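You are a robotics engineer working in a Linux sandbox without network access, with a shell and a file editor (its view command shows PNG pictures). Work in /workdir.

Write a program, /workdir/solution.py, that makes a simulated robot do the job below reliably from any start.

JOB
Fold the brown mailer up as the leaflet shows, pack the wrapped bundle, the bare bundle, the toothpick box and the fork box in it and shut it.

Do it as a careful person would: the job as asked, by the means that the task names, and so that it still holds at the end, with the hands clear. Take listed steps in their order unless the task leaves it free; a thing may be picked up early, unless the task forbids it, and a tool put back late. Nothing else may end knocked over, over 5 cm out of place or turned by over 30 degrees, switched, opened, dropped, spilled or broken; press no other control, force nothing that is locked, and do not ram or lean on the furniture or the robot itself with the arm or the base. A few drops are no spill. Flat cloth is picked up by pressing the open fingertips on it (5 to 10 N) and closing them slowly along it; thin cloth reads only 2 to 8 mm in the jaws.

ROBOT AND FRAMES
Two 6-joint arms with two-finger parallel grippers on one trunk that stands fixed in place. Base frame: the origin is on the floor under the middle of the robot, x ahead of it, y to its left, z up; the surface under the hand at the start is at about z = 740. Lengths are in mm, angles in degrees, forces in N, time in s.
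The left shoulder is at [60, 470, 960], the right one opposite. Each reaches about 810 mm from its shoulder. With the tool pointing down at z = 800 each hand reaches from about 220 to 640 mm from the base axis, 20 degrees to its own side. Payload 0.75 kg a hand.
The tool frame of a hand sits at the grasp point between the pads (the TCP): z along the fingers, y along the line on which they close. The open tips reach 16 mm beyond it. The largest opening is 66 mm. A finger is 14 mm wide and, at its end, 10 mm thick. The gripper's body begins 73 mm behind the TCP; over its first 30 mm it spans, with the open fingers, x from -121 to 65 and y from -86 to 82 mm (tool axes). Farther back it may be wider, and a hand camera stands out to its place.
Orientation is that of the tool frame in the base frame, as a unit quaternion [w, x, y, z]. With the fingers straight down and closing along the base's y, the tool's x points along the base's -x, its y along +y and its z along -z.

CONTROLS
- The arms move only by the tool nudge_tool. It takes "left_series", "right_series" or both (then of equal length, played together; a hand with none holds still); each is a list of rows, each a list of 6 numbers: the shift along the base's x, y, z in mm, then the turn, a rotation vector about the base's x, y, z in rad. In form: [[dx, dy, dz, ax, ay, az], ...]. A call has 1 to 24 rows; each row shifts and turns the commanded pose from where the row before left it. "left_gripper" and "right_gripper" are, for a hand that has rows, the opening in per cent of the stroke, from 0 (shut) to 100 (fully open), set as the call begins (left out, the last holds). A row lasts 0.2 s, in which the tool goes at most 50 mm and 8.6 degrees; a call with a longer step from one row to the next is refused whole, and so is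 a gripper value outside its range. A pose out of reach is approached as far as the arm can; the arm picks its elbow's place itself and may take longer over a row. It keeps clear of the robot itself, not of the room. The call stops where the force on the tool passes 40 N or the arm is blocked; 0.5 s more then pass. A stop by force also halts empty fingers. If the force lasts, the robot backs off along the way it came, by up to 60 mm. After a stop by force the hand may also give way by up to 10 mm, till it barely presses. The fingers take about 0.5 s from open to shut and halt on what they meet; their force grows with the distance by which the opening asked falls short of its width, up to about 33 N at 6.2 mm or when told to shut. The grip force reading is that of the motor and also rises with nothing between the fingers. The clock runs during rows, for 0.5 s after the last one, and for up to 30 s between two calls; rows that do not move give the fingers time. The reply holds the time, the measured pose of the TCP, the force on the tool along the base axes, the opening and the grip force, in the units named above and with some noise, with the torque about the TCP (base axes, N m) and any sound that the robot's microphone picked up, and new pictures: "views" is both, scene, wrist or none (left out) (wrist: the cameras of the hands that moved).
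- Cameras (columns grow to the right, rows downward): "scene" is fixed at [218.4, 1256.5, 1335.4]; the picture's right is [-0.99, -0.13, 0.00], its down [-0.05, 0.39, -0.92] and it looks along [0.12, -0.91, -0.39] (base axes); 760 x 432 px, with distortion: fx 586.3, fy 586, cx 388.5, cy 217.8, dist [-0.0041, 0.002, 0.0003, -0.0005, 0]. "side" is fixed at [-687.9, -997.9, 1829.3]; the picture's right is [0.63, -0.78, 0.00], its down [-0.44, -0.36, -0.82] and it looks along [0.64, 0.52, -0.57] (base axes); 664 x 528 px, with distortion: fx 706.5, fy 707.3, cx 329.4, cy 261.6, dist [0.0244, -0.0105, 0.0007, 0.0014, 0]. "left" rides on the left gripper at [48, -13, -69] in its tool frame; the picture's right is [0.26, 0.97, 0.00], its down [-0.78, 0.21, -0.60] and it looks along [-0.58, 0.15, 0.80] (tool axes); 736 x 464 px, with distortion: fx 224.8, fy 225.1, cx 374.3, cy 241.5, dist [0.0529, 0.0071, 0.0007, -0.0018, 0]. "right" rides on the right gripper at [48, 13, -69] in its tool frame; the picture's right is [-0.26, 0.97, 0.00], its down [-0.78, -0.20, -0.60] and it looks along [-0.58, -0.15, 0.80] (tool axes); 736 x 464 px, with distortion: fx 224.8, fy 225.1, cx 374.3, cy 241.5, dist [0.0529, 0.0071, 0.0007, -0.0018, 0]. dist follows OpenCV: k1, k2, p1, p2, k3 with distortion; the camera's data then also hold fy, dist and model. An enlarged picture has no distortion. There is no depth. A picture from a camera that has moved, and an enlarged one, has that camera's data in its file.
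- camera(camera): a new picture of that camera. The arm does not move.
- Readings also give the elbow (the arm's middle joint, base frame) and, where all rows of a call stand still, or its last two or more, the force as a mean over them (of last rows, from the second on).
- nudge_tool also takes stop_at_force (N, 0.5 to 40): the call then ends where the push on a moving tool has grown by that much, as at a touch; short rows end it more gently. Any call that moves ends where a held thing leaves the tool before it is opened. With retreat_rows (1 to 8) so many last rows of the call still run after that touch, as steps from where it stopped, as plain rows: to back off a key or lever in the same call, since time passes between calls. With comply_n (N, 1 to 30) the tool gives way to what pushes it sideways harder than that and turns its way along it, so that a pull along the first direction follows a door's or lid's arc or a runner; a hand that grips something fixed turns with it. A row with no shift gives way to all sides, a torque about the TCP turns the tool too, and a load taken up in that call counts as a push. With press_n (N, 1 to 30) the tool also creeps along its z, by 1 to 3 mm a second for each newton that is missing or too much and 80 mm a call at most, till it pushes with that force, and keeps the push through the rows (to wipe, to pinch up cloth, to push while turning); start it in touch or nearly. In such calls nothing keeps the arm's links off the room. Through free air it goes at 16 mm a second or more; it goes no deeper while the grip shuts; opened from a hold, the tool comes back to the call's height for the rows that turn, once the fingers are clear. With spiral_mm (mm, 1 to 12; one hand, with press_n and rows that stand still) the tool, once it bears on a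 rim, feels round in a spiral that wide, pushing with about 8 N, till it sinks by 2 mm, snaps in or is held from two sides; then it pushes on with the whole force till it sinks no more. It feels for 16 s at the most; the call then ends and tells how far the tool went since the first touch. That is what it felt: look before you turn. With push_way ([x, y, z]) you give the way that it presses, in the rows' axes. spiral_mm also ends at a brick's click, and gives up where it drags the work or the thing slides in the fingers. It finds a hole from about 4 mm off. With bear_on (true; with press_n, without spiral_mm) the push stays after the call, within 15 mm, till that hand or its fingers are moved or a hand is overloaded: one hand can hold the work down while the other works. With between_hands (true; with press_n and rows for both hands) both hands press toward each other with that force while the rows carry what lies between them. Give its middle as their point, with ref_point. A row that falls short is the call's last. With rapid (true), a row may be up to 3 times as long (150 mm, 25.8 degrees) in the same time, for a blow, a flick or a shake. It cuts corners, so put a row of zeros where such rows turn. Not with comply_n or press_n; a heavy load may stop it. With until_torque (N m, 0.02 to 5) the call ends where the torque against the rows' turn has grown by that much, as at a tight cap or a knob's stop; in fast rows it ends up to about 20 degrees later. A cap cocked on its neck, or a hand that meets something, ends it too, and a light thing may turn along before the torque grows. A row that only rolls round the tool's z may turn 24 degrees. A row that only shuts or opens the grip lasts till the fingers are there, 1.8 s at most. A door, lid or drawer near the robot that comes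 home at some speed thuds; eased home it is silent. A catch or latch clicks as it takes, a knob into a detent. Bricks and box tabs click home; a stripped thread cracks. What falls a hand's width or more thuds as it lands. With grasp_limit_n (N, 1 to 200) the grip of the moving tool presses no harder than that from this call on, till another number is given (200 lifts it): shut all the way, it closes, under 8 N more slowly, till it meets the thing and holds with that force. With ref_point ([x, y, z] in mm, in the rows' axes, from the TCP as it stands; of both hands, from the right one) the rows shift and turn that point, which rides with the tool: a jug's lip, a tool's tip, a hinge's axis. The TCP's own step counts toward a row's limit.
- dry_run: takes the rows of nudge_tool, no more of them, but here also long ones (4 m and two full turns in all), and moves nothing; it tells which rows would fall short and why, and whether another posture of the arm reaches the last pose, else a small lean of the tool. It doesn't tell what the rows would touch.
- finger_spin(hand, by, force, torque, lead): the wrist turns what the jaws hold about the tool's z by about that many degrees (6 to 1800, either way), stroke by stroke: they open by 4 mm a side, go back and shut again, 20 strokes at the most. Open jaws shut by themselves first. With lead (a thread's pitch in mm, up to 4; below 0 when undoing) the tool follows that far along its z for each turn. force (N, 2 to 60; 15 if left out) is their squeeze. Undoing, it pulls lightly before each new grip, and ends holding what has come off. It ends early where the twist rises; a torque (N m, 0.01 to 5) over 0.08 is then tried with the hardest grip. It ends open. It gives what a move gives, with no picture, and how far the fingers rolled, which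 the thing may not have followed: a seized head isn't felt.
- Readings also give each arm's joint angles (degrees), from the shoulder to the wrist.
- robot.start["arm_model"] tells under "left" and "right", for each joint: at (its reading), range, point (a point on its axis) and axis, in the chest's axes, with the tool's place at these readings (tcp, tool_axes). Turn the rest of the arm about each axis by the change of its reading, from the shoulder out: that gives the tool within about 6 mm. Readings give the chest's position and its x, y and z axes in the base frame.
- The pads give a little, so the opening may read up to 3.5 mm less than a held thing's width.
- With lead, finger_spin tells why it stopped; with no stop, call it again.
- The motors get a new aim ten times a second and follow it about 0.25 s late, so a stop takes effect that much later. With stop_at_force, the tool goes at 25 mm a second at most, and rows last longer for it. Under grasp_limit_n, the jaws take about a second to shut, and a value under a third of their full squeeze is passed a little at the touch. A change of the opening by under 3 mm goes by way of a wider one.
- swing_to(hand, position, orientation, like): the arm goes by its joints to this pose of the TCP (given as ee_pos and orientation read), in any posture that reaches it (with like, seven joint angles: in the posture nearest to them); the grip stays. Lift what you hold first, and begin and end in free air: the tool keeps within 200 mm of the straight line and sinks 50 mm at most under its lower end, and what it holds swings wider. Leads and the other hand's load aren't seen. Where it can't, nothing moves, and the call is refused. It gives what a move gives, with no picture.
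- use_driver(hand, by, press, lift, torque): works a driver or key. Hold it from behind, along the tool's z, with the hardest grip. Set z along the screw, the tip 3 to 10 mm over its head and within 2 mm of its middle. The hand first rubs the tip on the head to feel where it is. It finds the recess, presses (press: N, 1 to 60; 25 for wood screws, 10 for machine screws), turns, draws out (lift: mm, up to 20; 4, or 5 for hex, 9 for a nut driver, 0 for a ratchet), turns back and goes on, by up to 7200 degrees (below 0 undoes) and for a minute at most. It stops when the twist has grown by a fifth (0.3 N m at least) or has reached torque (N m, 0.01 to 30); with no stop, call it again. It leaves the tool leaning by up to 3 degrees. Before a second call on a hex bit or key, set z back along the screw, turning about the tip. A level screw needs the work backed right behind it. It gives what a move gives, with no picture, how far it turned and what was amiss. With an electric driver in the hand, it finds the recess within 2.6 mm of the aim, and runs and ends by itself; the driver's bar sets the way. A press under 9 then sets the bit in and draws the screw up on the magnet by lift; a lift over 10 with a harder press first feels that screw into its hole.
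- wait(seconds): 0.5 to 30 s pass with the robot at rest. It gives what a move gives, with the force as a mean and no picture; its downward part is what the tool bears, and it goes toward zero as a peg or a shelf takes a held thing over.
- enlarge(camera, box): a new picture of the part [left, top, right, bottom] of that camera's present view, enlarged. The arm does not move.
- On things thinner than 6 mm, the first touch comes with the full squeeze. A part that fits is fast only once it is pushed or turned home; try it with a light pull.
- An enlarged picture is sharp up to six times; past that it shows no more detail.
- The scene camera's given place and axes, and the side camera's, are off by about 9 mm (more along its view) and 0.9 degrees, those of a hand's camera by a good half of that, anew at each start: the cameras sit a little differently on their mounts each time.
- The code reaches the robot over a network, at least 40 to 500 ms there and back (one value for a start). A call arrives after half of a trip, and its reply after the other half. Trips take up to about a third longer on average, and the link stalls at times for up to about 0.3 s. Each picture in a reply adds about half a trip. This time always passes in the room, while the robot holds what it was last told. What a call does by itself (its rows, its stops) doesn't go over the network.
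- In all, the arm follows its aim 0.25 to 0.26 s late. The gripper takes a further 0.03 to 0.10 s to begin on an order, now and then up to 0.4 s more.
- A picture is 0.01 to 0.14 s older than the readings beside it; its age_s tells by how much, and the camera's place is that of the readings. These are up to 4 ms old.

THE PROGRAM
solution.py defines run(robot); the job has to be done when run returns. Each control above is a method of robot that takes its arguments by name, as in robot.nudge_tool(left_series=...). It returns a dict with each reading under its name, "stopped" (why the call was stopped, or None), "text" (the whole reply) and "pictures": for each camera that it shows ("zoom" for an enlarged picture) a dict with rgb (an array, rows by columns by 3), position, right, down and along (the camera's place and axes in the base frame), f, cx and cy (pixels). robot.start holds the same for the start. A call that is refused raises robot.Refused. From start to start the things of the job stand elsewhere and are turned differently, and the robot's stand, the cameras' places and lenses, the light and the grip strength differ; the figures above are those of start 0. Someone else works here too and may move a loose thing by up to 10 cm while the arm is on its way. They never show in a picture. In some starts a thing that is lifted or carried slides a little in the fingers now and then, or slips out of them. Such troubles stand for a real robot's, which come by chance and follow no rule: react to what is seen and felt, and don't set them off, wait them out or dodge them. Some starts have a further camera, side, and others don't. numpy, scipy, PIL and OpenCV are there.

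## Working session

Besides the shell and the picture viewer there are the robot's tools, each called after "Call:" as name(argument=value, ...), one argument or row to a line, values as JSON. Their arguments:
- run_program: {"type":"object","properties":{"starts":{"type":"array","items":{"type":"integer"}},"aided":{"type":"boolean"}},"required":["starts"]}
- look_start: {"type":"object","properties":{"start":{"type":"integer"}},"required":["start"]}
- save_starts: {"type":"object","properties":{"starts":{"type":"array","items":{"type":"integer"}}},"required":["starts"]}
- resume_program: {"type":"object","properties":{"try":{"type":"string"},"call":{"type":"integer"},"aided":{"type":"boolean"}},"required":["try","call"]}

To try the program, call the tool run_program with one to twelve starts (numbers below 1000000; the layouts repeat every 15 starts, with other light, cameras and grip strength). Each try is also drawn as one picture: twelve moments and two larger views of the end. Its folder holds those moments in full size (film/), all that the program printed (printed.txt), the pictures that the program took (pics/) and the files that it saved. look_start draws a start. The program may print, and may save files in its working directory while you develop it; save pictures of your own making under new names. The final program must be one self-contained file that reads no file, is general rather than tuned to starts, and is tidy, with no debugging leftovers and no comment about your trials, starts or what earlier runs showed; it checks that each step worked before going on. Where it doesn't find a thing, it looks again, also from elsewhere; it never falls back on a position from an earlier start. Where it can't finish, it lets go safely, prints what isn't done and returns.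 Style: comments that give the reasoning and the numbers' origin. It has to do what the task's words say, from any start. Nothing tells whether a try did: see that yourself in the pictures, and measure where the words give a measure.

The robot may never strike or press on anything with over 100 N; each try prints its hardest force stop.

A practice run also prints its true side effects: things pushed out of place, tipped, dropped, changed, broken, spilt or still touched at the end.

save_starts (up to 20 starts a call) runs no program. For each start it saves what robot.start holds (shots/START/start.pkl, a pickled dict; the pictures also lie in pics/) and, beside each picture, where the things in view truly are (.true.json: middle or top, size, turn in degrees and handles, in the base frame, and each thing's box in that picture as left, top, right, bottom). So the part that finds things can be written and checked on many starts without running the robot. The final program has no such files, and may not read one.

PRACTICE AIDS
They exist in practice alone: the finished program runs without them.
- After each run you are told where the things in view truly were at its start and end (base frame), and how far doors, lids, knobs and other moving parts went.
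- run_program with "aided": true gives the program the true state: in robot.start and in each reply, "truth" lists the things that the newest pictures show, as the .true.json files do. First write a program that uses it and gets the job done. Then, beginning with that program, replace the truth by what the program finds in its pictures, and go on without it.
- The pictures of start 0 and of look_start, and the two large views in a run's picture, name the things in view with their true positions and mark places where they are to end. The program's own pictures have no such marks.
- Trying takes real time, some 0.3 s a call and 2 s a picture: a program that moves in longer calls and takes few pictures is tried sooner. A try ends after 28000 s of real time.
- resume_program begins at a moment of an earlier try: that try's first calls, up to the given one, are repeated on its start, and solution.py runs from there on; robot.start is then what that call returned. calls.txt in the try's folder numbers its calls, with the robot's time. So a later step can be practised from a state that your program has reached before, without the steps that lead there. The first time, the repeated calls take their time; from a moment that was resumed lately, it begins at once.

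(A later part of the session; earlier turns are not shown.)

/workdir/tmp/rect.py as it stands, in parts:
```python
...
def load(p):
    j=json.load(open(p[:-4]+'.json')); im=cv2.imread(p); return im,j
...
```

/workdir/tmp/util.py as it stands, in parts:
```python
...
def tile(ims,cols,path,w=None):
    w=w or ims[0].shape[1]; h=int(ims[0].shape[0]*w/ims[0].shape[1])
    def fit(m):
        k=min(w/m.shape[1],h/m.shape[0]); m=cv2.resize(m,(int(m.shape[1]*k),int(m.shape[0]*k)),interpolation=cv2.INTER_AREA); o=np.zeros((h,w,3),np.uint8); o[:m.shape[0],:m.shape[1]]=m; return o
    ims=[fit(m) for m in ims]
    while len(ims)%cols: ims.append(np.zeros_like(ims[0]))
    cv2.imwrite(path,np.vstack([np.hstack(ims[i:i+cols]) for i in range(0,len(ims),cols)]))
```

```bash
cd /workdir; cat src/i_walls.py src/j_sides.py src/k_lid.py
```

```text
FACE = np.array([PAD_X, 0, TIP[2]])      # the lower edge of the shut fingers' face on the camera's side


def tilted(frame, degrees):
    """The floor's frame when it is raised about the back crease."""
    return frame @ turn_about(np.array([HALF_DEPTH, 0, CARD / 2]), EY, degrees)


class Walls(Cell):
    def hold_down(self, hand, T, force=15.0):
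        """Sets the shut fingers on the card at the pose T and presses."""
        self.move({hand: pose(p=25 * EZ) @ T}, grip={hand: 0}, free=[hand])
        self.move({hand: [T, (T, -force * EZ)]}, speed=30)

    def lift_edge(self, hand, crease, radius, push):
        """Lifts a flat panel's cut edge by friction. `crease` lies on the table with x from that edge to the crease.

        Returns the function that gives both hands' places for an angle.
        """
        holder = other(hand)
        way, held = crease[:3, 0], self.arms[holder].goal
        press = self.arms[holder].push
        level = [0.0]

        def finger(x, z, lean, up=0.0):
            return crease @ hand_pose((x, 0, z + level[0]), (np.tan(np.radians(lean)), 0, -1), EX, FACE - up * EZ)

        def arc(angles, force, lean=None, rise=0.0, up=0.0):
            poses = [finger(-radius * np.cos(np.radians(a)), radius * np.sin(np.radians(a)),
                            min(a - 8, 24) if lean is None else lean, up) for a in angles]
            return {hand: [(T, force * way + rise * EZ) for T in poses], holder: [(held, press - 0.6 * force * way)]}

        def butt(lean):
            self.move({hand: [finger(-radius - 7, 0, lean), (finger(-radius - 7, 0, lean), -3 * EZ)], holder: [(held, press)]}, speed=20)
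            level[0] = np.clip(apply(self.arms[hand].pose, FACE)[2] - TABLE, -4, 4)
            self.move({hand: [(finger(-radius, 0, lean), -2 * EZ)]}, speed=15)
            self.move(arc([0], push, lean, -1), speed=10)

        def ahead():
            return (tip_of(self.arms[hand].pose) - tip_of(self.arms[hand].goal)) @ way
        for attempt in range(6):
            self.move({hand: finger(-radius - 8, 6, -8)}, speed=60, grip={hand: 0}, free=[hand])
            butt(-8)
            if attempt == 0:
                rise = np.degrees(np.arange(1, 5) * 2.5 / radius)
                self.move(arc(rise, push, -8), speed=10)
                self.move(arc(rise[1:2], push, -8), speed=15)
                self.move({hand: [arc(rise[1:2], 0, -8)[hand][0], finger(-radius - 7, 6, -8)], holder: [(held, press)]}, speed=15)
                continue
            before = ahead()
            for low, top, speed in ((0, 10, 15), (10, 22, 25)):
                self.move(arc(steps(low, top, 2), push, rise=1), speed=speed)
                LOG("lift", level[0], before, ahead(), ANG(self.reply))
                if ahead() - before > (5 if top == 10 else 10):
                    break
            else:
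                return arc
            self.move({hand: [arc([top], 0)[hand][0], finger(-radius - 12, 60, 0)], holder: [(held, press)]}, speed=40)
        raise Trouble("an edge keeps slipping off the finger")

    def raise_front_edge(self):
        self.move({"right": self.at("right", (-120, 100, 90), across=EX)}, grip={"right": 0})
        self.hold_down("left", self.at("left", (103, 35, CARD)))
        self.move({"right": self.at("right", (-128, 35, 50), across=EX)})
        arc = self.lift_edge("right", self.frame @ pose(p=(HALF_DEPTH, -35, 0)), HALF_DEPTH + 112, 8.0)
        self.move(arc([25], 6.0, rise=2), speed=40)
        self.move(arc(steps(25, 66, 5), 3.0, rise=2, up=6), speed=40)
        self.wait(20)
        self.move(arc(steps(66, 34, 5), 1.0, up=6), speed=40)
        self.move({"right": pose(p=self.frame[:3, :3] @ (-22, 0, -5)) @ self.arms["right"].goal}, speed=25)

    def fold_front_wall(self):
        flat, tilt = self.frame, self.angles["back"]
        home = on_table(361, flat[1, 3], 4)

        def grip(angle, frame, x=-86.0):
            return self.on("right", "front", {"front": angle}, (x, 95, 0), (1, -0.22, 0), EY, frame=frame)
        raised = tilted(flat, tilt)
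        slant = raised @ turn_about(np.array([-99.0, 0, CARD / 2]), EY, 22) @ inv(raised)
        self.move({"right": slant @ grip(0, raised, -128)}, grip={"right": 56}, free=["right"])
        self.move({"right": slant @ grip(0, raised)}, speed=60)
        self.set_grip("right", 0)
        LOG("pinch", self.arms["right"].opening, ANG(self.reply))
        self.move({"left": [self.arms["left"].goal, self.back_off("left", 50), self.at("left", (0, 230, 170))]})
        self.move({"right": [grip(a, raised) for a in steps(22, 40, 8)]}, speed=50)
        self.move({"right": [(grip(40 + 40 * s, tilted(flat, tilt * (1 - s))), -4 * EZ) for s in steps(0, 1, 0.2)]}, speed=50)
        self.move({"right": [(grip(80 + 25 * s, blend(flat, home, s)), -3 * EZ) for s in steps(0, 1, 0.2)]}, speed=50)
        self.frame = home
        self.move({"right": [(grip(a, home), -6 * EZ) for a in steps(105, 131, 6)]}, speed=50)
        self.wait(40)
        self.move({"right": [grip(a, home) for a in steps(131, 80, 8)]}, speed=50)

    def fold_back_wall(self):
        def grip(angle, y=102.0):
            return self.on("left", "tuck", {"back": angle}, (242, y, 0), -EY, EX)
        rest = self.angles["back"]
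        self.move({"left": [grip(rest + 25, 200), grip(rest, 145)]}, grip={"left": 56}, free=["left"])
        self.move({"left": grip(rest)}, speed=60)
        self.set_grip("left", 0)
        self.set_grip("right", 24)
        self.move({"right": self.back_off("right", 55)})
        self.move({"right": self.at("right", (0, 40, 85), (0.25, 0, -1), EX)}, grip={"right": 0})
        self.hold_down("right", self.at("right", (0, 25, CARD), (0.25, 0, -1), EX))
        self.move({"left": [grip(a) for a in steps(rest, 90, 6)]}, speed=60)
        self.move({"left": [(grip(90), -8 * EZ)], "right": [self.arms["right"].goal]}, speed=60)
        self.move({"right": [self.back_off("right", 70), self.at("right", (-60, 260, 130), across=(0, 1, 0))]})
        self.move({"left": [(grip(a), -8 * EZ) for a in steps(90, 133, 6)]}, speed=60)
        LOG(ANG(self.reply))
        self.wait(40)
        self.move({"left": [(grip(a), -4 * EZ) for a in steps(133, 80, 6)]}, speed=60)
        self.move({"left": grip(80)})
        self.set_grip("left", 50)
        self.move({"left": self.back_off("left", 60)})


HEEL = np.array([-PAD_X, 0, TIP[2]])
CROOK = np.array([-PAD_X, 0, LEDGE])


class Sides(Walls):
    def hold_floor(self, hand, y=35.0):
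        T = self.at(hand, (-3, y, CARD), (0.25, -0.1, -1), EX)
        self.travel(hand, pose(p=85 * EZ) @ T)
        self.hold_down(hand, T, 20.0)

    def leave_floor(self, hand):
        T = self.arms[hand].goal
        self.move({hand: [T, pose(p=85 * EZ) @ T]}, speed=90)
        self.move({hand: self.parked(hand)}, speed=170)

    def ear_finger(self, hand, wall, angle, gap=0.0):
        """The shut fingers' end against the outer face of an ear that stands at this angle."""
        along, across = ((0.15, -0.1 - angle / 700, -1), -EX) if wall == "front" else ((0.2, -1.05 - angle / 900, -1), -EX)
        R = self.at(hand, (0, 0, 0), along, across)[:3, :3]
        ear = panel_poses(self.frame, {**self.angles, f"{hand} {wall} ear": angle})[f"{hand} {wall} ear"]
        stout = np.abs(ear[:3, 2] @ R[:, :2]) @ (PAD_X, PAD_Y)
        x = (HALF_DEPTH + 29) * (-1 if wall == "front" else 1)
        return pose(R, apply(ear, (x, SIDE[hand] * (EAR_Y + 36), -CARD / 2 - stout - gap)) - R @ TIP)

    def fold_ear(self, hand, wall):
        first = self.ear_finger(hand, wall, self.angles[f"{hand} {wall} ear"], 12)
        self.travel(hand, first @ pose(p=(0, 0, -70)))
        self.move({hand: first}, speed=80)
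        self.move({hand: [self.ear_finger(hand, wall, a) for a in steps(0, 134, 12)]}, speed=50)
        LOG(hand, wall, ANG(self.reply))
        self.wait(10)
        self.move({hand: [self.ear_finger(hand, wall, a) for a in steps(134, 62, 12)]}, speed=50)
        self.move({hand: self.back_off(hand, 70)}, speed=90)
        LOG(hand, wall, ANG(self.reply))

    def raise_side(self, hand):
        s, radius = SIDE[hand], INNER_END - HALF_LENGTH
        self.travel(hand, self.at(hand, (-2, 268, 40), across=-EY))
        arc = self.lift_edge(hand, self.frame @ pose(rot(EZ, -90 * s), (0, s * HALF_LENGTH, 0)), radius, 8.0)
        self.move(arc([28], 5.0, rise=1, up=4), speed=25)
        self.move(arc(steps(28, 45, 7), 1.0, up=10), speed=40)
        LOG("45", ANG(self.reply))

    def side_finger(self, hand, y, z, lean, point, x=-22.0):
        """The shut fingers at a side wall, the camera inward and the wrist leaning outward."""
        return self.at(hand, (x, y, z), (0, -np.tan(np.radians(lean)), -1), -EY, point)

    def on_inner_wall(self, hand, angle, radius, push, z=64.0):
        """Pushes the inner wall, turned in by this angle from upright, at that far from its crease."""
        c, s = np.cos(np.radians(angle)), np.sin(np.radians(angle))
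        T = self.side_finger(hand, 135 - radius * s + CARD / 2 * c, z + radius * c + CARD / 2 * s, 38, FACE if angle < 52 else HEEL)
        return T, push * self.frame[:3, :3] @ (0, -SIDE[hand] * c, -s)

    def roll_side(self, hand):
        radius = INNER_END - HALF_LENGTH - 10
        self.move({hand: [self.side_finger(hand, HALF_LENGTH + 1.5 + radius * np.cos(a), radius * np.sin(a), 24 + 14 * s, FACE, -22 * s)
                          for s in steps(0, 1, 0.2) for a in [np.radians(45 + 45 * s)]]}, speed=70)
        LOG("up", ANG(self.reply))
        self.move({hand: [self.on_inner_wall(hand, *step, z=61) for step in ((20, 45, 0), (40, 42, 2), (65, 34, 4), (90, 29, 6))]}, speed=40)
        LOG("over", ANG(self.reply))
        self.move({hand: [self.on_inner_wall(hand, *step) for step in ((110, 26, 8), (125, 25, 9), (140, 25, 10))]}, speed=30)
        LOG("down", ANG(self.reply))
        SAVE(self, 'down' + hand)
        self.shut_side(hand)

    def lean_on(self, paths, **options):
        """A move under a heavy push. The joints' friction can lift the reading to the robot's 40 N stop."""
        for _ in range(3):
            try:
                return self.move(paths, **options)
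            except Halt:
                pass

    def shut_side(self, hand):
        held = self.arms[other(hand)].goal
        self.clicks = 0
        for attempt in range(4):
            for lean in (38, 30, 23, 17, 12, 7, 2, -2, -6, -9, -12, -14, -16) + (-16,) * 8:
                T = self.side_finger(hand, np.interp(lean, (0, 38), (123, 133)), np.interp(lean, (-16, 38), (58, 66)), lean, CROOK)
                force = self.frame[:3, :3] @ (0, SIDE[hand] * np.interp(lean, (10, 38), (15, 0)), -np.interp(lean, (0, 38), (28, 20)))
                self.lean_on({hand: (T, force), other(hand): (held, -20 * EZ - 0.6 * force * (1, 1, 0))}, speed=20)
                self.wait(4)
                crook = apply(inv(self.frame) @ self.arms[hand].pose, CROOK)
                LOG(lean, apply(inv(true_pose(self.reply)), apply(self.arms[hand].pose, CROOK)), np.round(self.arms[hand].force).astype(int), ANG(self.reply))
                if self.clicks >= 2 or crook[2] < 52:
                    break
            self.lean_on({hand: (T, force / 3), other(hand): (held, -20 * EZ)}, speed=20)
            if self.clicks >= 2:
                break
            self.lean_on({hand: [(self.side_finger(hand, 124, 74, 5, CROOK), force * (0.5, 0.5, 0)), self.on_inner_wall(hand, 145, 25, 9)]}, speed=30)
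            LOG("again", ANG(self.reply))
        self.move({hand: [self.side_finger(hand, 120, 66, -6, CROOK), self.side_finger(hand, 120, 80, 3, CROOK), self.side_finger(hand, 135, 125, 3, CROOK, -35)]}, speed=60)


FORK, FORK_Y = 42.0, EY


class Lid(Sides):
    def hold_front(self, hand):
        """Holds the floor down in the strip along the front wall that the packed things leave free."""
        T = self.at(hand, (-33, 0, CARD), (-0.06, -0.2, -1), EX)
        self.travel(hand, pose(p=self.frame[:3, :3] @ (-45, 0, 80)) @ T)
        self.move({hand: [pose(p=self.frame[:3, :3] @ shift) @ T for shift in ((-8, 0, 66), (0, 0, 50))]}, speed=90)
        self.hold_down(hand, T, 22.0)

    def leave_front(self, hand):
        """Up and out over the front wall, so that the camera stays clear of the folded tuck."""
        T = self.arms[hand].goal
        self.move({hand: [T] + [pose(p=self.frame[:3, :3] @ shift) @ T for shift in ((0, 0, 45), (-8, 0, 66), (-45, 0, 80))]}, speed=90)
        self.move({hand: self.parked(hand)}, speed=170)

    def tuck_grip(self, lid, tuck, back=0.0):
        angles = {"lid": lid, "tuck": tuck, "back": max(self.angles["back"], np.interp(lid, (0, 15), (80, 90)))}
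        return self.on("left", "tuck", angles, (TUCK_X + 28, 102 + back, 0), -EY, EX)

    def break_lid(self):
        lid, tuck = self.angles["lid"], self.angles["tuck"]
        self.travel("left", self.tuck_grip(lid, tuck, 45), 44)
        self.move({"left": self.tuck_grip(lid, tuck)}, speed=60)
        self.set_grip("left", 0)
        LOG("pinch", self.arms["left"].opening, ANG(self.reply))
        self.move({"left": [(self.tuck_grip(lid + s * (16 - lid), tuck + s * (80 - tuck)), -10 * EZ) for s in steps(0, 1, 0.1)]}, speed=50)
        self.wait(10)
        for c in steps(16, 54, 6):
            self.move({"left": (self.tuck_grip(c, np.interp(c, (25, 54), (80, 60))), -np.interp(c, (16, 40), (10, 5)) * EZ)}, speed=40)
            LOG("break", c, (tip_of(self.arms["left"].pose) - tip_of(self.arms["left"].goal)) @ self.frame[:3, :3], ANG(self.reply))
        self.wait(12)
        self.move({"left": [self.tuck_grip(54 - 22 * s, 60 - 14 * s) for s in steps(0, 1, 0.2)]}, speed=50)
        self.set_grip("left", 22)
        self.move({"left": self.tuck_grip(32, 46, 50)}, speed=60)
        SNAP(self, "let go", (0, 0, 90), 460)

    def wing_finger(self, hand, angle, gap=0.0):
        """The shut fingers' end against a wing's outer face, and the push that turns the wing."""
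        load = np.interp(angle, (0, 15, 45, 90, 135), (0, 0.6, 0.5, 0.2, -0.6))
        angles = {**self.angles, f"{hand} wing": angle, "lid": self.angles["lid"] + 8 * load,
                  "back": self.angles["back"] + 6 * max(load, 0)}
        wing = panel_poses(self.frame, angles)[f"{hand} wing"]
        R = self.at(hand, (0, 0, 0), (np.interp(angle, (0, 135), (-0.35, 0.4)), -1, -0.3), EZ)[:3, :3]
        stout = np.abs(wing[:3, 2] @ R[:, :2]) @ (PAD_X, PAD_Y)
        place = apply(wing, (176, SIDE[hand] * (WING_Y + 36), -CARD / 2 - stout - gap))
        return pose(R, place - R @ TIP), wing[:3, 2] * np.interp(angle, (0, 15, 90, 135, 150), (0, 4, 3, 4, 6))

    def fold_wing(self, hand):
        first = self.wing_finger(hand, 0, 14)[0]
        self.move({hand: [pose(p=(0, 0, 40)) @ first @ pose(p=(0, 0, -60)), first]}, grip={hand: 0}, free=[hand])
        for a, b in ((0, 60), (60, 120), (120, 135), (135, 143), (143, 150)):
            self.move({hand: [self.wing_finger(hand, c) for c in steps(a, b, 10)]}, speed=40)
            LOG(hand, "wing", b, ANG(self.reply))
        self.wait(30)
        LOG(ANG(self.reply))
        self.move({hand: [self.wing_finger(hand, a)[0] for a in steps(150, 72, 13)]}, speed=50)
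        self.move({hand: self.back_off(hand, 60)}, speed=90)

    def backstop(self, gap=0.0, up=0.0):
        """The right fingers' end on the table behind the back wall, the hand leaning away from the lid and its wing."""
        return self.at("right", (71.5 + gap, 103, 6.5 + up), (-0.5, -0.65, -1), (-0.42, -1, 0))

    def set_backstop(self):
        self.travel("right", pose(p=self.frame[:3, :3] @ (0, -70, 30)) @ self.backstop(20, 15))
        self.move({"right": self.backstop(14, 15)}, free=["right"])
        self.move({"right": [self.backstop(0, 3), (self.backstop(), -15 * EZ)]}, speed=25)

    def fork(self, place, lean, tip):
        """The left hand with its jaws along X and its wrist toward the robot; `tip` is a point between the fingers'
        ends, in mm from their middle toward the lid."""
        return self.at("left", place, (np.tan(np.radians(lean)), -0.15, -1), EY, TIP + tip * FORK_Y)

    def on_tuck(self, hinge, lid, tuck):
        """The near finger's end on the tuck's outer face, and its push. Lid and tuck are given by their
        directions, counted from the mailer's X over the top."""
        def way(angle):
            return np.array([np.cos(np.radians(angle)), 0, np.sin(np.radians(angle))])
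        proud = CARD / 2 + PAD_Y * max(0, np.sin(np.radians(200 - tuck)))
        place = hinge + (TUCK_X - LID_X) * way(lid) + 22 * way(tuck) - proud * way(tuck + 90)
        return self.fork(place, 20, -FORK / 2), self.frame[:3, :3] @ (7 * way(tuck + 90) + 2 * way(tuck))

    def close_lid(self):
        way, stop = self.frame[:3, 0], self.arms["right"].goal
        lid = self.angles["back"] + self.angles["lid"]
        tuck = lid + self.angles["tuck"]
        free = np.array([HALF_DEPTH + WALL * np.cos(np.radians(self.angles["back"])), -98, WALL + 1])
        hinge = np.array([apply(inv(self.frame), tip_of(stop))[0] - 7, -98, WALL + 1])
        first = self.on_tuck(free, lid, tuck)[0]
        self.move({"left": [self.at("left", (-50, 230, 220), across=EY), pose(p=35 * EZ) @ first]}, speed=170, grip={"left": FORK}, free=["left"])
        self.move({"left": pose(p=4 * EZ) @ first}, speed=40)
        stages = [(free + s * (hinge - free), lid + s * (142 - lid), tuck + s * (240 - tuck)) for s in steps(0, 1, 0.25)]
        stages += [(hinge, *stage) for stage in ((145, 255), (149, 268), (154, 272), (159, 276), (164, 278))]
        for k, stage in enumerate(stages):
            T, push = self.on_tuck(*stage)
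            self.move({"left": (T, push), "right": (stop, -15 * EZ - way * max(0, 0.8 * push @ way))}, speed=25)
            LOG(np.array(stage[1:]), "err", (tip_of(self.arms["left"].pose) - tip_of(T)) @ self.frame[:3, :3], ANG(self.reply))
            if k in (3, 5, 8):
                SNAP(self, "lid", (0, -60, 70), 360)
        SAVE(self, "in")
        if TRUE["lid"] + TRUE["tuck"] < 165:
            raise Trouble("not in")
        far = apply(inv(self.frame) @ T, TIP + FORK / 2 * FORK_Y)
        self.move({"left": [(self.fork(far, 8, FORK / 2), -3 * EZ), (self.fork((hinge[0] - 92, -98, far[2] + 2), 0, FORK / 2), -3 * EZ)],
                   "right": (stop, -15 * EZ)}, speed=20)
        SNAP(self, "eased", (0, -60, 70), 360)
        self.move({"left": [(self.fork((hinge[0] - 94, -98, z), 0, FORK / 2), -force * EZ) for z, force in ((70, 5), (58, 8), (57, 16))]}, speed=20)
        LOG("err", (tip_of(self.arms["left"].pose) - tip_of(self.arms["left"].goal)) @ self.frame[:3, :3], ANG(self.reply))
        self.wait(30)
        SNAP(self, "pressed", (0, -60, 70), 360)
        T = self.arms["left"].goal
        self.move({"left": [T, pose(p=50 * EZ) @ T], "right": [stop, pose(p=self.frame[:3, :3] @ (8, -40, 25)) @ stop]}, speed=30)
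```

```bash
cd /workdir; cat src/x_geom.py src/y_debug.py; cat exp/e23.py exp/e26.py; cat tmp/show.sh tmp/util.py tmp/fake.py; ls exp
```

```text
from scipy.spatial import cKDTree, ConvexHull
def _box(x,y,z): return np.array([(a,b,c) for a in x for b in y for c in z],float)
def _surf(V,d=3.5):
    H=ConvexHull(V); out=[]
    for t in V[H.simplices]:
        n=int(max(np.linalg.norm(t[0]-t[1]),np.linalg.norm(t[0]-t[2]),np.linalg.norm(t[1]-t[2]))/d)+1
        a,b=np.meshgrid(np.arange(n+1),np.arange(n+1)); k=a+b<=n
        out.append(t[0]+a[k,None]/n*(t[1]-t[0])+b[k,None]/n*(t[2]-t[0]))
    P=np.concatenate(out); return P[np.unique(np.round(P/(d*.7)).astype(int),axis=0,return_index=True)[1]]
PAD=_box((-7,7),(0,9.5),(16,-13)); FING0=_box((-7.8,7.8),(1.5,15.4),(-13,-20.5))
FING=_box((-17.8,14),(1.5,23.3),(-20.5,-44)); FING2=_box((-25.7,25.7),(4,25.3),(-44,-73))
def _cyl(r,z0,z1): return np.array([(r*np.cos(a),r*np.sin(a),z) for a in np.arange(8)*np.pi/4 for z in (z0,z1)])
def _fixed(s): return {'rail':_box((-21,21),(-82,82),(-73,-99)),'plate':_box((-34,34),(-35,35),(-95,-99)),'cube':_box((39,65),(-s*13-13,-s*13+13),(-67,-93)),'motor':_box((-39,14),(-23,23),(-88,-133)),
   'd405':np.array([(x,y,z) for x,z in ((-118,-114),(-103,-90),(-62,-113),(-76,-138),(-38,-133),(-38,-115)) for y in (-23,23)],float),'wrist':_cyl(40,-133,-225)}
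_S={'pad':_surf(PAD,2),'fing':np.concatenate([_surf(FING),_surf(FING0)]),'fing2':_surf(FING2)}; _F={h:{k:(V,_surf(V,4.5)) for k,V in _fixed(SIDE[h]).items()} for h in HANDS}
_FORE=_cyl(36,0,300); _FORES=_surf(_FORE,9)
_DT={n:cv2.distanceTransform((PANEL_MAP!=k).astype(np.uint8),cv2.DIST_L2,5)/MAP_SCALE for k,n in enumerate(NAMES)}
def card_gap(P,poses,names=NAMES):
    best=(1e9,None)
    for n in names:
        L=apply(inv(poses[n]),P); c=(L[:,:2]-MAP_ORIGIN)*MAP_SCALE; cc=np.clip(c,0,np.array(PANEL_MAP.shape[::-1])-1); i=np.round(cc).astype(int)
        d=np.hypot(_DT[n][i[:,1],i[:,0]]+np.linalg.norm(c-cc,axis=1)/MAP_SCALE,np.maximum(np.abs(L[:,2])-1.5,0)).min()
        if d<best[0]: best=(d,n)
    return best

def cloud(hand,chain,q,g):
    T,ax,pt=chain.frames(q); out={}
    for s,n in ((1,'+'),(-1,'-')):
        for k in ('pad','fing','fing2'): out[k+n]=apply(T,(_S[k][::3]+[0,g/2,0])*[1,s,1])
    for k,(V,S) in _F[hand].items(): out[k]=apply(T,S[::3])
    out['fore']=apply(hand_pose(pt[2],pt[3]-pt[2],ax[1],np.zeros(3)),_FORES[::2])
    return out
CHECK=[1]
def PLAN(rig,plan,speed,grip):
    if not CHECK[0] or getattr(rig,'frame',None) is None: return
    poses=panel_poses(rig.frame,{**rig.angles,**TRUE}); worst={}; n=len(plan['left'])
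    moving=[h for h in HANDS if np.abs(plan[h][-1][0]-rig.arms[h].aim-rig.arms[h].offset).max()>0.5]
    if not moving: return
    for i in range(n):
        C={h:cloud(h,rig.arms[h].chain,plan[h][i][0],(grip or {}).get(h,rig.arms[h].opening)) for h in HANDS}
        for h in moving:
            for k,P in C[h].items():
                found=[]
                if k[:3] not in ("pad","fin") or (speed>=100 and i>=2): found.append((*card_gap(P,poses),6))
                if k[:3] not in ('pad','fin'): found.append((P[:,2].min()-TABLE,'table',25))
                found.append((np.maximum(P[:,0]-160,P[:,2]-838).min(),'stand',8))
                found.append((np.maximum(np.maximum(640-P[:,0],P[:,1]+80),P[:,2]-980).min(),'leaflet',10))
                for d,name,lim in found:
                    key='%s %s/%s'%(h[0].upper(),k.strip('+-'),name)
                    if d<lim and d<worst.get(key,(99,))[0]: worst[key]=(d,i)
        if i%2==0:
            d=cKDTree(np.concatenate(list(C['left'].values()))[::2]).query(np.concatenate(list(C['right'].values()))[::2],distance_upper_bound=40)[0].min()
            if d<25 and d<worst.get('hands',(99,))[0]: worst['hands']=(d,i)
    if worst:
        import sys
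        f=sys._getframe(2); LOG('  NEAR %s:%s:%d'%((f.f_back or f).f_code.co_name,f.f_code.co_name,f.f_lineno),'#%d'%(rig.robot.n+1),'; '.join('%s %.0f@%d/%d'%(k,d,i,n) for k,(d,i) in worst.items()))


import pickle
_LOG = []
_T0 = time.time()
def LOG(*a):
    _LOG.append(' '.join(np.array2string(np.asarray(x), precision=1, suppress_small=True, max_line_width=300, formatter={'float_kind': lambda v: '%.1f' % v, 'int_kind': str}) if isinstance(x, np.ndarray) else ('%.2f' % x if isinstance(x, float) else str(x)) for x in a))
    open('log.txt', 'w').write('\n'.join(_LOG) + '\n')
_CALLS = [0]
QUIET = [0]; JERR = [0]
DATA = []
def TRACE(rig, paths):
    NOTE(rig.reply)
    if QUIET[0] and not rig.reply['stopped'] and 'out of reach' not in rig.reply['text']: return
    r = rig.reply
    o = ['  #%d t=%.1f' % (rig.robot.n, r['time_s'])]
    for h in paths:
        a = rig.arms[h]
        F = getattr(rig, 'frame', np.eye(4))
        o += [h[0].upper(), apply(inv(F), tip_of(a.pose)), 'err', (tip_of(a.pose) - tip_of(a.goal)) @ F[:3, :3], 'F', np.round(a.force).astype(int)] + (['op', '%.1f' % a.opening] if a.opening > 0.3 else [])
    if JERR[0]: o += [np.round(10 * (rig.arms[h].joints - rig.arms[h].aim)).astype(int) for h in paths]
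    if r['stopped']: o += ['STOPPED', r['stopped'][:230]]
    extra = [l for l in r['text'].split('\n') if not l.startswith(('time_s', 'left', 'right', 'chest')) and l.strip()]
    if 'truth' in r: o += [ANG(r)]
    LOG(*o, *[e[:150] for e in extra if 'picture' not in e and 'camera' not in e and not e.startswith('stop')], *[l[:200] for l in r['text'].split('\n') if 'out of reach' in l])
SEEN={}
def ANG(r):
    NOTE(r); o=[]
    for k,v in TRUE.items():
        if abs(v-SEEN.get(k,0))>0.7: o.append('%s=%.0f'%(k.replace('left ','L').replace('right ','R').replace(' ','_'),v)); SEEN[k]=v
    m=' '.join('%d,%d,%d/%d/%d' % (*t['centre'], (t['yaw']+180)%180-90, t['tilt']) for t in r.get('truth', []) if t['name'] == 'brown mailer')
    if m!=SEEN.get('m'): o.append('| '+m); SEEN['m']=m
    return ' '.join(o)
class Counting:
    def __init__(self, robot, n=0):
        self._r, self.n, self.start, self.Refused = robot, n, robot.start, robot.Refused
    def __getattr__(self, name):
        f = getattr(self._r, name)
        def g(**k):
            self.n += 1
            r = f(**k)
            for l in r['text'].split('\n'):
                if any(w in l for w in ('click', 'thud', 'sound', 'crack', 'heard')): LOG('  SOUND #%d' % self.n, l[:160])
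            return r
        return g
def SAVE(job, name):
    r, rep = job.robot, job.reply
    job.robot = None; job.reply = {k: v for k, v in rep.items() if k != 'pictures'}
    d = dict(job.__dict__); d['arms'] = {h: dict(a.__dict__, chain=a.chain.__dict__) for h, a in job.arms.items()}
    pickle.dump((r.n, d), open('ck_%s.pkl' % name, 'wb'))
    job.robot, job.reply = r, rep
    LOG('CHECKPOINT', name, 'call', r.n, 'real %.0f' % (time.time() - _T0))
def LOAD(cls, robot, path):
    n, d = pickle.load(open(path, 'rb'))
    job = cls.__new__(cls); job.__dict__.update(d); job.robot = Counting(robot, n); job.arms = {}
    for h, a in d['arms'].items():
        arm = Arm.__new__(Arm); arm.push = NO_PUSH; arm.__dict__.update(a); arm.chain = Chain.__new__(Chain); arm.chain.__dict__.update(a['chain']); job.arms[h] = arm
    JOB.append(job); TRUE.update(job.angles)
    return job
_SN = [0]
def SNAP(job, tag, centre=(0, 0, 40), width=420, cam='scene'):
    c = apply(inv(job.scene), apply(job.frame, centre)); uv = c[:2] / c[2] * job.scene_K[0, 0] + job.scene_K[:2, 2]; w = width / c[2] * job.scene_K[0, 0]
    x0 = np.clip(uv[0] - w / 2, 0, 760 - w); y0 = np.clip(uv[1] - w * 0.284, 0, 432 - w * .568)
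    r = job.robot.enlarge(camera='scene', box=[int(x0), int(y0), int(x0 + w), int(y0 + w * 0.568)])
    im = np.ascontiguousarray(r['pictures']['zoom']['rgb'][..., ::-1]).copy(); _SN[0] += 1
    cv2.putText(im, '%d %s' % (_SN[0], tag), (5, 24), 0, 0.8, (0, 0, 255), 2); cv2.imwrite('snap_%02d.jpg' % _SN[0], im)
    LOG('SNAP', _SN[0], tag, ANG(r), *[x for h,a in job.arms.items() for x in (h[0].upper(), (tip_of(a.pose)-tip_of(a.goal))@job.frame[:3,:3], 'op%.1f'%a.opening)])
    return r


def run(robot):
    try: go(robot)
    except Trouble as e:
        LOG('TROUBLE',e)
        if JOB: SNAP(JOB[0],'trouble',(0,0,60),560)
JOB=[]
TRUE={}
def short(n): return n[13:].replace('wall top','top').replace(' wall','').replace('lid wing','wing').replace('tuck flap','tuck')
def NOTE(r):
    for t in r.get('truth',[]):
        if 'now' in t and t['name'].startswith('brown mailer '): TRUE[short(t['name'])]=t['now']
def true_pose(r):
    T={t['name']:t for t in r['truth']}; m=T['brown mailer']
    A=[(0,0)]; B=[m['centre'][:2]]
    for n,p in {'left outer wall':(0,137.2),'right outer wall':(0,-137.2),'front wall':(-55.5,0),'back wall':(55.5,0)}.items():
        if 'brown mailer '+n in T: A.append(p); B.append(T['brown mailer '+n]['pivot'][:2])
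    A=np.array(A,float);B=np.array(B,float); a=A-A.mean(0); b=B-B.mean(0); y0=np.radians((m['yaw']+180)%180-90); w=8000
    yaw=np.arctan2((a[:,0]*b[:,1]-a[:,1]*b[:,0]).sum()+w*np.sin(y0),(a*b).sum()+w*np.cos(y0)); R=rot(EZ,np.degrees(yaw))
    return pose(R,np.append(B.mean(0)-R[:2,:2]@A.mean(0),740))
def PEEK(j,frame=True):
    r=j.reply; NOTE(r); j.angles.update({k:v for k,v in TRUE.items() if k in HINGES})
    if frame:
        F=true_pose(r); d=inv(j.frame)@F; j.frame=F
        LOG('PEEK moved',d[:2,3],'%.1f'%yaw_of(d),ANG(r))
    else: LOG('PEEK',ANG(r))


def go(robot):
    j=LOAD(Sides,robot,'/workdir/runs/055_start4/ck_45right.pkl'); QUIET[0]=1; ANG(robot.start)
    for hand in ('right','left'):
        if hand=='left':
            j.hold_floor(other(hand),80)
            j.raise_side(hand); PEEK(j); SAVE(j,'45'+hand)
        if TRUE[hand+' outer']<20: return
        j.roll_side(hand)
        j.move({hand:j.parked(hand)}); j.leave_floor(other(hand)); PEEK(j); SAVE(j,'E'+hand)
        SNAP(j,'done',(0,0,60),480)
        if j.clicks<2: return


def go(robot):
    j=LOAD(Lid,robot,'/workdir/runs/061_start4/ck_broken.pkl'); QUIET[0]=1; j.angles['back']=89; ANG(robot.start)
    j.close_lid(); LOG(ANG(j.reply))
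    j.wait(30); LOG(ANG(j.reply)); j.wait(30); SNAP(j,'end',(0,-60,70),360)
#!/bin/sh
# usage: show.sh [ids] [cols]  -> log and snaps of the newest run
cd /workdir; d=$(ls -d runs/* | tail -1); echo $d; cut -c1-${W:-420} $d/log.txt | tail -${N:-60}; grep -A12 Traceback $d/printed.txt | tail -8; python3 tmp/snaps.py $(basename $d) ${1:-all} ${2:-3} 2>/dev/null
import json, glob, pickle, sys
sys.path.insert(0,'/workdir/tmp')
for _f in sorted(glob.glob('/workdir/src/[a-y]_*.py')): exec(compile(open(_f).read(),_f,'exec'))
np.set_printoptions(precision=2,suppress=True,linewidth=200)
def loadpic(p):
    j=json.load(open(p[:-4]+'.json')); j['rgb']=cv2.imread(p)[...,::-1]; return j
def true_frame(things):
    T={t['name']:t for t in things}
    c=np.array(T['brown mailer']['centre'][:2]); yaw=np.radians(T['brown mailer']['yaw']+90)
    F={'left inner wall':(0,201),'right inner wall':(0,-201),'left outer wall':(0,137.2),'right outer wall':(0,-137.2),'left wall top':(0,194.4),'right wall top':(0,-194.4),'front wall':(-55.5,0),'back wall':(55.5,0),'left front ear':(-84.7,133.8),'right front ear':(-84.7,-133.8),'left back ear':(84.7,133.8),'right back ear':(84.7,-133.8)}
    A=[(0,0)];B=[c]
    for n,p in F.items():
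        if 'brown mailer '+n in T: A.append(p);B.append(T['brown mailer '+n]['pivot'][:2])
    A=np.array(A,float);B=np.array(B,float); a=A-A.mean(0); b=B-B.mean(0)
    yaw=np.arctan2((a[:,0]*b[:,1]-a[:,1]*b[:,0]).sum(),(a*b).sum()); R=rot(EZ,np.degrees(yaw))
    return pose(R,np.append(B.mean(0)-R[:2,:2]@A.mean(0),740))
def draw(view,frame,angles,im=None,col=(0,255,0),scale=1):
    if im is None: im=cv2.resize(np.ascontiguousarray(view.rgb[...,::-1]),None,fx=scale,fy=scale,interpolation=cv2.INTER_CUBIC)
    P=panel_poses(frame,angles)
    for n in NAMES:
        c=np.array(PANELS[n][3],float); pts=np.concatenate([np.linspace(a,b,12) for a,b in zip(c,np.roll(c,-1,0))])
        W=apply(P[n],np.c_[pts,np.zeros(len(pts))]); uv,d=view.project(W)
        k,t=cast(P,view.pose[:3,3],W-view.pose[:3,3]); vis=(t>0.985)&(d>5)
        uv=(uv+0.5)*scale-0.5
        for i in range(len(uv)-1):
            if vis[i] and vis[i+1] and np.abs(uv[i:i+2]).max()<5000: cv2.line(im,tuple(np.round(uv[i]*8).astype(int)),tuple(np.round(uv[i+1]*8).astype(int)),col,1,cv2.LINE_AA,3)
    return im
def tile(ims,cols,path,w=None):
    w=w or ims[0].shape[1]; h=int(ims[0].shape[0]*w/ims[0].shape[1])
    def fit(m):
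        k=min(w/m.shape[1],h/m.shape[0]); m=cv2.resize(m,(int(m.shape[1]*k),int(m.shape[0]*k)),interpolation=cv2.INTER_AREA); o=np.zeros((h,w,3),np.uint8); o[:m.shape[0],:m.shape[1]]=m; return o
    ims=[fit(m) for m in ims]
    while len(ims)%cols: ims.append(np.zeros_like(ims[0]))
    cv2.imwrite(path,np.vstack([np.hstack(ims[i:i+cols]) for i in range(0,len(ims),cols)]))
# dry run of steps with an ideal robot: prints the clearance warnings
exec(open('/workdir/tmp/geom.py').read())
def LOG(*a): print(*[np.round(x,1) if isinstance(x,(np.ndarray,float)) else x for x in a])
def SNAP(*a,**k): pass
def TRACE(*a): pass
def SAVE(*a): pass
class Fake:
    n=0; t=0
    def __init__(s,j): s.j=j; s.g={h:a.opening for h,a in j.arms.items()}
    def reply(s):
        r={'stopped':None,'text':'','time_s':s.t,'truth':[]}
        for h,a in s.j.arms.items():
            T=a.chain.forward(a.aim); x,y,z,w=Rotation.from_matrix(T[:3,:3]).as_quat()
            r.update({h+'_orientation':[w,x,y,z],h+'_ee_pos':T[:3,3],h+'_joint angles':np.insert(a.aim,2,0),h+'_opening':s.g[h],h+'_ft_force':[0,0,0]})
        return r
    def nudge_tool(s,**k):
        s.n+=1; s.t+=0.8+0.2*len(k['left_series'])
        for h in HANDS:
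            R=np.array(k[h+'_series']); assert np.linalg.norm(R[:,:3],axis=1).max()<50 and np.degrees(np.linalg.norm(R[:,3:],axis=1).max())<8.6, ('row too long',h,np.round(R,2))
            if h+'_gripper' in k: s.g[h]=k[h+'_gripper']*.66
        return s.reply()
    def wait(s,seconds): s.t+=seconds; return s.reply()
def fake(cls,path,frame=None):
    class R: start={}; Refused=Exception
    j=LOAD(cls,R,path); j.robot=Fake(j)
    if frame is not None:
        for a in j.arms.values(): a.aim=a.chain.inverse(frame@inv(j.frame)@a.goal)-a.offset; a.joints=a.aim.copy(); a.sent=a.command(a.aim)
        j.frame=frame
    return j
e01.py
e02.py
e03.py
e04.py
e05.py
e06.py
e07.py
e08.py
e09.py
e10.py
e11.py
e12.py
e13.py
e14.py
e15.py
e16.py
e17.py
e18.py
e19.py
e20.py
e21.py
e22.py
e23.py
e24.py
e25.py
e26.py
```

```bash
cd /workdir; ls shots/4 shots/4/pics; python3 - <<'E'
import json,glob
for s in range(15):
    fs=sorted(glob.glob(f'shots/{s}/pics/*.true.json'))
    seen={}
    for f in fs:
        d=json.load(open(f))
        things=d if isinstance(d,list) else d.get('things',d)
        for t in things:
            if not t['name'].startswith('brown mailer '): seen[t['name']]=t
    print(s,len(fs),' | '.join('%s %s %s'%(n[:9],[int(v) for v in t['centre'][:2]],int(t['yaw'])) for n,t in sorted(seen.items()) if 'centre' in t))
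    if s==0: print(json.dumps(seen)[:2500])
E
```

```text
shots/4:
pics
start.pkl

shots/4/pics:
000_left.json
000_left.png
000_left.true.json
000_right.json
000_right.png
000_right.true.json
000_scene.json
000_scene.png
000_scene.true.json
000_side.json
000_side.png
000_side.true.json
0 4 bare bund [467, -279] -101 | brown mai [378, 29] -99 | fork box [321, -402] -8 | toothpick [389, 453] 21 | wrapped b [467, 352] -87
{"brown mailer": {"name": "brown mailer", "centre": [378.0, 29.0, 741.0], "size": [274.0, 111.0, 3.0], "yaw": -99.0, "tilt": 0, "foot_top_z": [740.0, 743.0], "box": [232, 258, 333, 323]}, "wrapped bundle": {"name": "wrapped bundle", "centre": [467.0, 352.0, 750.0], "size": [26.0, 240.0, 20.0], "yaw": -87.0, "tilt": 0, "foot_top_z": [740.0, 760.0], "box": [185, 209, 250, 252]}, "bare bundle": {"name": "bare bundle", "centre": [467.0, -279.0, 750.0], "size": [25.0, 205.0, 20.0], "yaw": -101.0, "tilt": 0, "foot_top_z": [740.0, 760.0], "box": [374, 293, 433, 336]}, "toothpick box": {"name": "toothpick box", "centre": [389.0, 453.0, 750.0], "size": [72.0, 40.0, 20.0], "yaw": 21.0, "tilt": 0, "foot_top_z": [740.0, 760.0], "box": [162, 220, 187, 240]}, "fork box": {"name": "fork box", "centre": [321.0, -402.0, 750.0], "size": [98.0, 40.0, 20.0], "yaw": -8.0, "tilt": 0, "foot_top_z": [740.0, 760.0], "box": [392, 352, 431, 388]}}
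1 4 bare bund [456, -250] -67 | brown mai [376, 35] -90 | fork box [357, -410] -32 | toothpick [459, 463] -8 | wrapped b [386, 353] -100
2 4 bare bund [540, -281] -113 | brown mai [400, 6] -95 | fork box [337, -375] -34 | toothpick [492, 436] -27 | wrapped b [418, 308] -85
3 4 bare bund [422, -272] -75 | brown mai [370, 8] -104 | fork box [344, -398] -14 | toothpick [324, 351] -23 | wrapped b [516, 339] -77
4 4 bare bund [526, -305] -96 | brown mai [379, 57] -99 | fork box [414, -402] -6 | toothpick [355, 471] -35 | wrapped b [453, 365] -85
5 4 bare bund [467, -269] -78 | brown mai [380, 41] -90 | fork box [370, -360] -12 | toothpick [413, 426] 31 | wrapped b [555, 271] -117
6 4 bare bund [471, -327] -90 | brown mai [370, -15] -79 | fork box [468, -399] -18 | toothpick [322, 421] 29 | wrapped b [433, 307] -77
7 4 bare bund [414, -311] -84 | brown mai [409, 1] -89 | fork box [406, -387] 22 | toothpick [399, 433] -28 | wrapped b [488, 278] -105
8 4 bare bund [493, -303] -83 | brown mai [362, 15] -82 | fork box [455, -371] -2 | toothpick [379, 445] 5 | wrapped b [416, 317] -105
9 4 bare bund [412, -275] -78 | brown mai [370, 33] -100 | fork box [390, -369] -3 | toothpick [310, 455] -4 | wrapped b [472, 348] -86
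10 4 bare bund [535, -312] -96 | brown mai [389, 60] -104 | fork box [341, -411] 4 | toothpick [331, 457] -25 | wrapped b [438, 356] -86
11 4 bare bund [520, -213] -70 | brown mai [375, 37] -88 | fork box [508, -319] -12 | toothpick [456, 454] -21 | wrapped b [442, 320] -114
12 4 bare bund [521, -320] -86 | brown mai [355, 32] -105 | fork box [434, -434] -26 | toothpick [345, 469] -34 | wrapped b [401, 352] -95
13 4 bare bund [397, -315] -86 | brown mai [372, -4] -95 | fork box [456, -373] 1 | toothpick [442, 469] 22 | wrapped b [518, 333] -109
14 4 bare bund [498, -296] -77 | brown mai [355, 4] -96 | fork box [335, -407] 6 | toothpick [376, 447] 6 | wrapped b [426, 353] -83
```

View /workdir/start0/pics/000_scene.png

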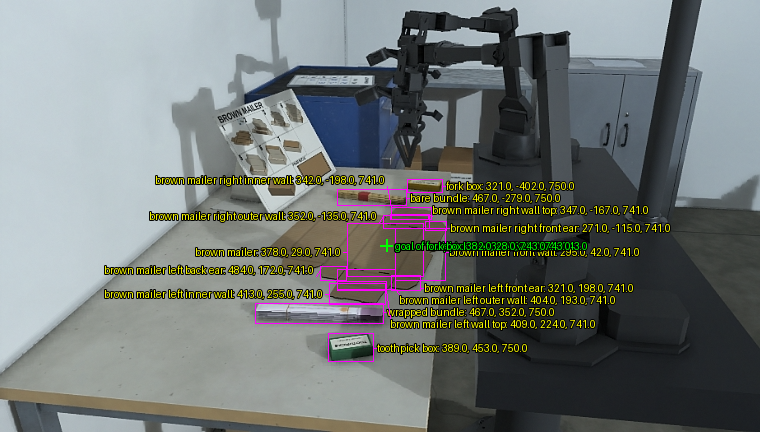

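```bash
cd /workdir; ls runs | head -12; ls runs/001*/pics | head -40; ls tmp/*.png | head -60
```

```text
002_start8
003_start8
004_start8
005_start2
005_start5
005_start8
006_start8
007_start4
008_start4
009_start4
010_start4
011_start4
tmp/m_scene.png
tmp/p.png
tmp/rect.pngls: cannot access 'runs/001*/pics': No such file or directory
```

```bash
cd /workdir; ls runs/002_start8 runs/002_start8/pics runs/007_start4/pics; ls pics | head; ls runs/063_start4 runs/063_start4/film; tail -3 runs/063_start4/calls.txt | cut -c1-200
```

```text
runs/002_start8:
calls.txt
film
film.png
pics
printed.txt
solution.py

runs/002_start8/pics:
000_left.json
000_left.png
000_right.json
000_right.png
000_scene.json
000_scene.png
000_side.json
000_side.png
001_zoom.json
001_zoom.png
002_zoom.json
002_zoom.png
003_zoom.json
003_zoom.png
004_zoom.json
004_zoom.png
005_zoom.json
005_zoom.png
006_zoom.json
006_zoom.png
007_zoom.json
007_zoom.png

runs/007_start4/pics:
000_left.json
000_left.png
000_right.json
000_right.png
000_scene.json
000_scene.png
000_side.json
000_side.png
001_left.json
001_left.png
001_right.json
001_right.png
002_left.json
002_left.png
002_right.json
002_right.png
004_left.json
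004_left.png
004_right.json
004_right.png
005_left.json
005_left.png
005_right.json
005_right.png
007_left.json
007_left.png
007_right.json
007_right.png
008_scene.json
008_scene.png
013_zoom.json
013_zoom.png
015_zoom.json
015_zoom.png
017_zoom.json
017_zoom.png
020_zoom.json
020_zoom.png
022_zoom.json
022_zoom.png
024_zoom.json
024_zoom.png
027_zoom.json
027_zoom.png
029_zoom.json
029_zoom.png
032_zoom.json
032_zoom.png
runs/063_start4:
calls.txt
ck_in.pkl
film
film.png
log.txt
pics
printed.txt
snap_01.jpg
snap_02.jpg
snap_03.jpg
snap_04.jpg
snap_05.jpg
snap_06.jpg
solution.py

runs/063_start4/film:
00_977s.png
01_977s.png
02_1040s.png
03_1040s.png
04_1040s.png
05_1040s.png
06_1106s.png
07_1106s.png
08_1106s.png
09_1106s.png
10_1106s.png
11_1106s.png
280 1075.1 s wait
281 1105.8 s wait
282 1105.9 s enlarge
```

```bash
cd /workdir; python3 - <<'E'
exec(open('tmp/util.py').read())
ims=[cv2.imread(f'runs/002_start8/pics/00{k}_zoom.png') for k in range(1,8)]
print([i.shape for i in ims])
tile(ims[:6],2,'tmp/p.png',760)
E
```

```text
[(434, 760, 3), (434, 760, 3), (434, 760, 3), (434, 760, 3), (434, 760, 3), (434, 760, 3), (461, 736, 3)]
```

View /workdir/tmp/p.png

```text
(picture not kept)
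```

```bash
cd /workdir
python3 - <<'E'
exec(open('tmp/util.py').read())
ims=[]
for s in (0,1,2,5,7,11,13,14):
    row=[]
    for cam,names in (('left',('wrapped bundle','toothpick box')),('right',('bare bundle','fork box')),('scene',('wrapped bundle','toothpick box','bare bundle','fork box'))):
        p=f'shots/{s}/pics/000_{cam}.png'; im=cv2.imread(p)
        d=json.load(open(p[:-4]+'.true.json')); d=d if isinstance(d,list) else d['things']
        b=np.array([t['box'] for t in d if t['name'] in names])
        if len(b)==0: row.append(im); continue
        x0,y0=np.maximum(b[:,:2].min(0)-15,0); x1,y1=b[:,2:].max(0)+15
        c=im[y0:y1,x0:x1]; row.append(cv2.resize(c,None,fx=2,fy=2,interpolation=cv2.INTER_CUBIC))
    ims+=row
ims=[np.zeros((230,260,3),np.uint8)]+ims
def fit(m,w=260,h=230):
    k=min(w/m.shape[1],h/m.shape[0]); m=cv2.resize(m,(int(m.shape[1]*k),int(m.shape[0]*k)),interpolation=cv2.INTER_AREA); o=np.zeros((h,w,3),np.uint8); o[:m.shape[0],:m.shape[1]]=m; return o
ims=[fit(m) for m in ims[1:]]
cv2.imwrite('tmp/p.png',np.vstack([np.hstack(ims[i:i+6]) for i in range(0,len(ims),6)]))
E
```

```text
(no output)
```

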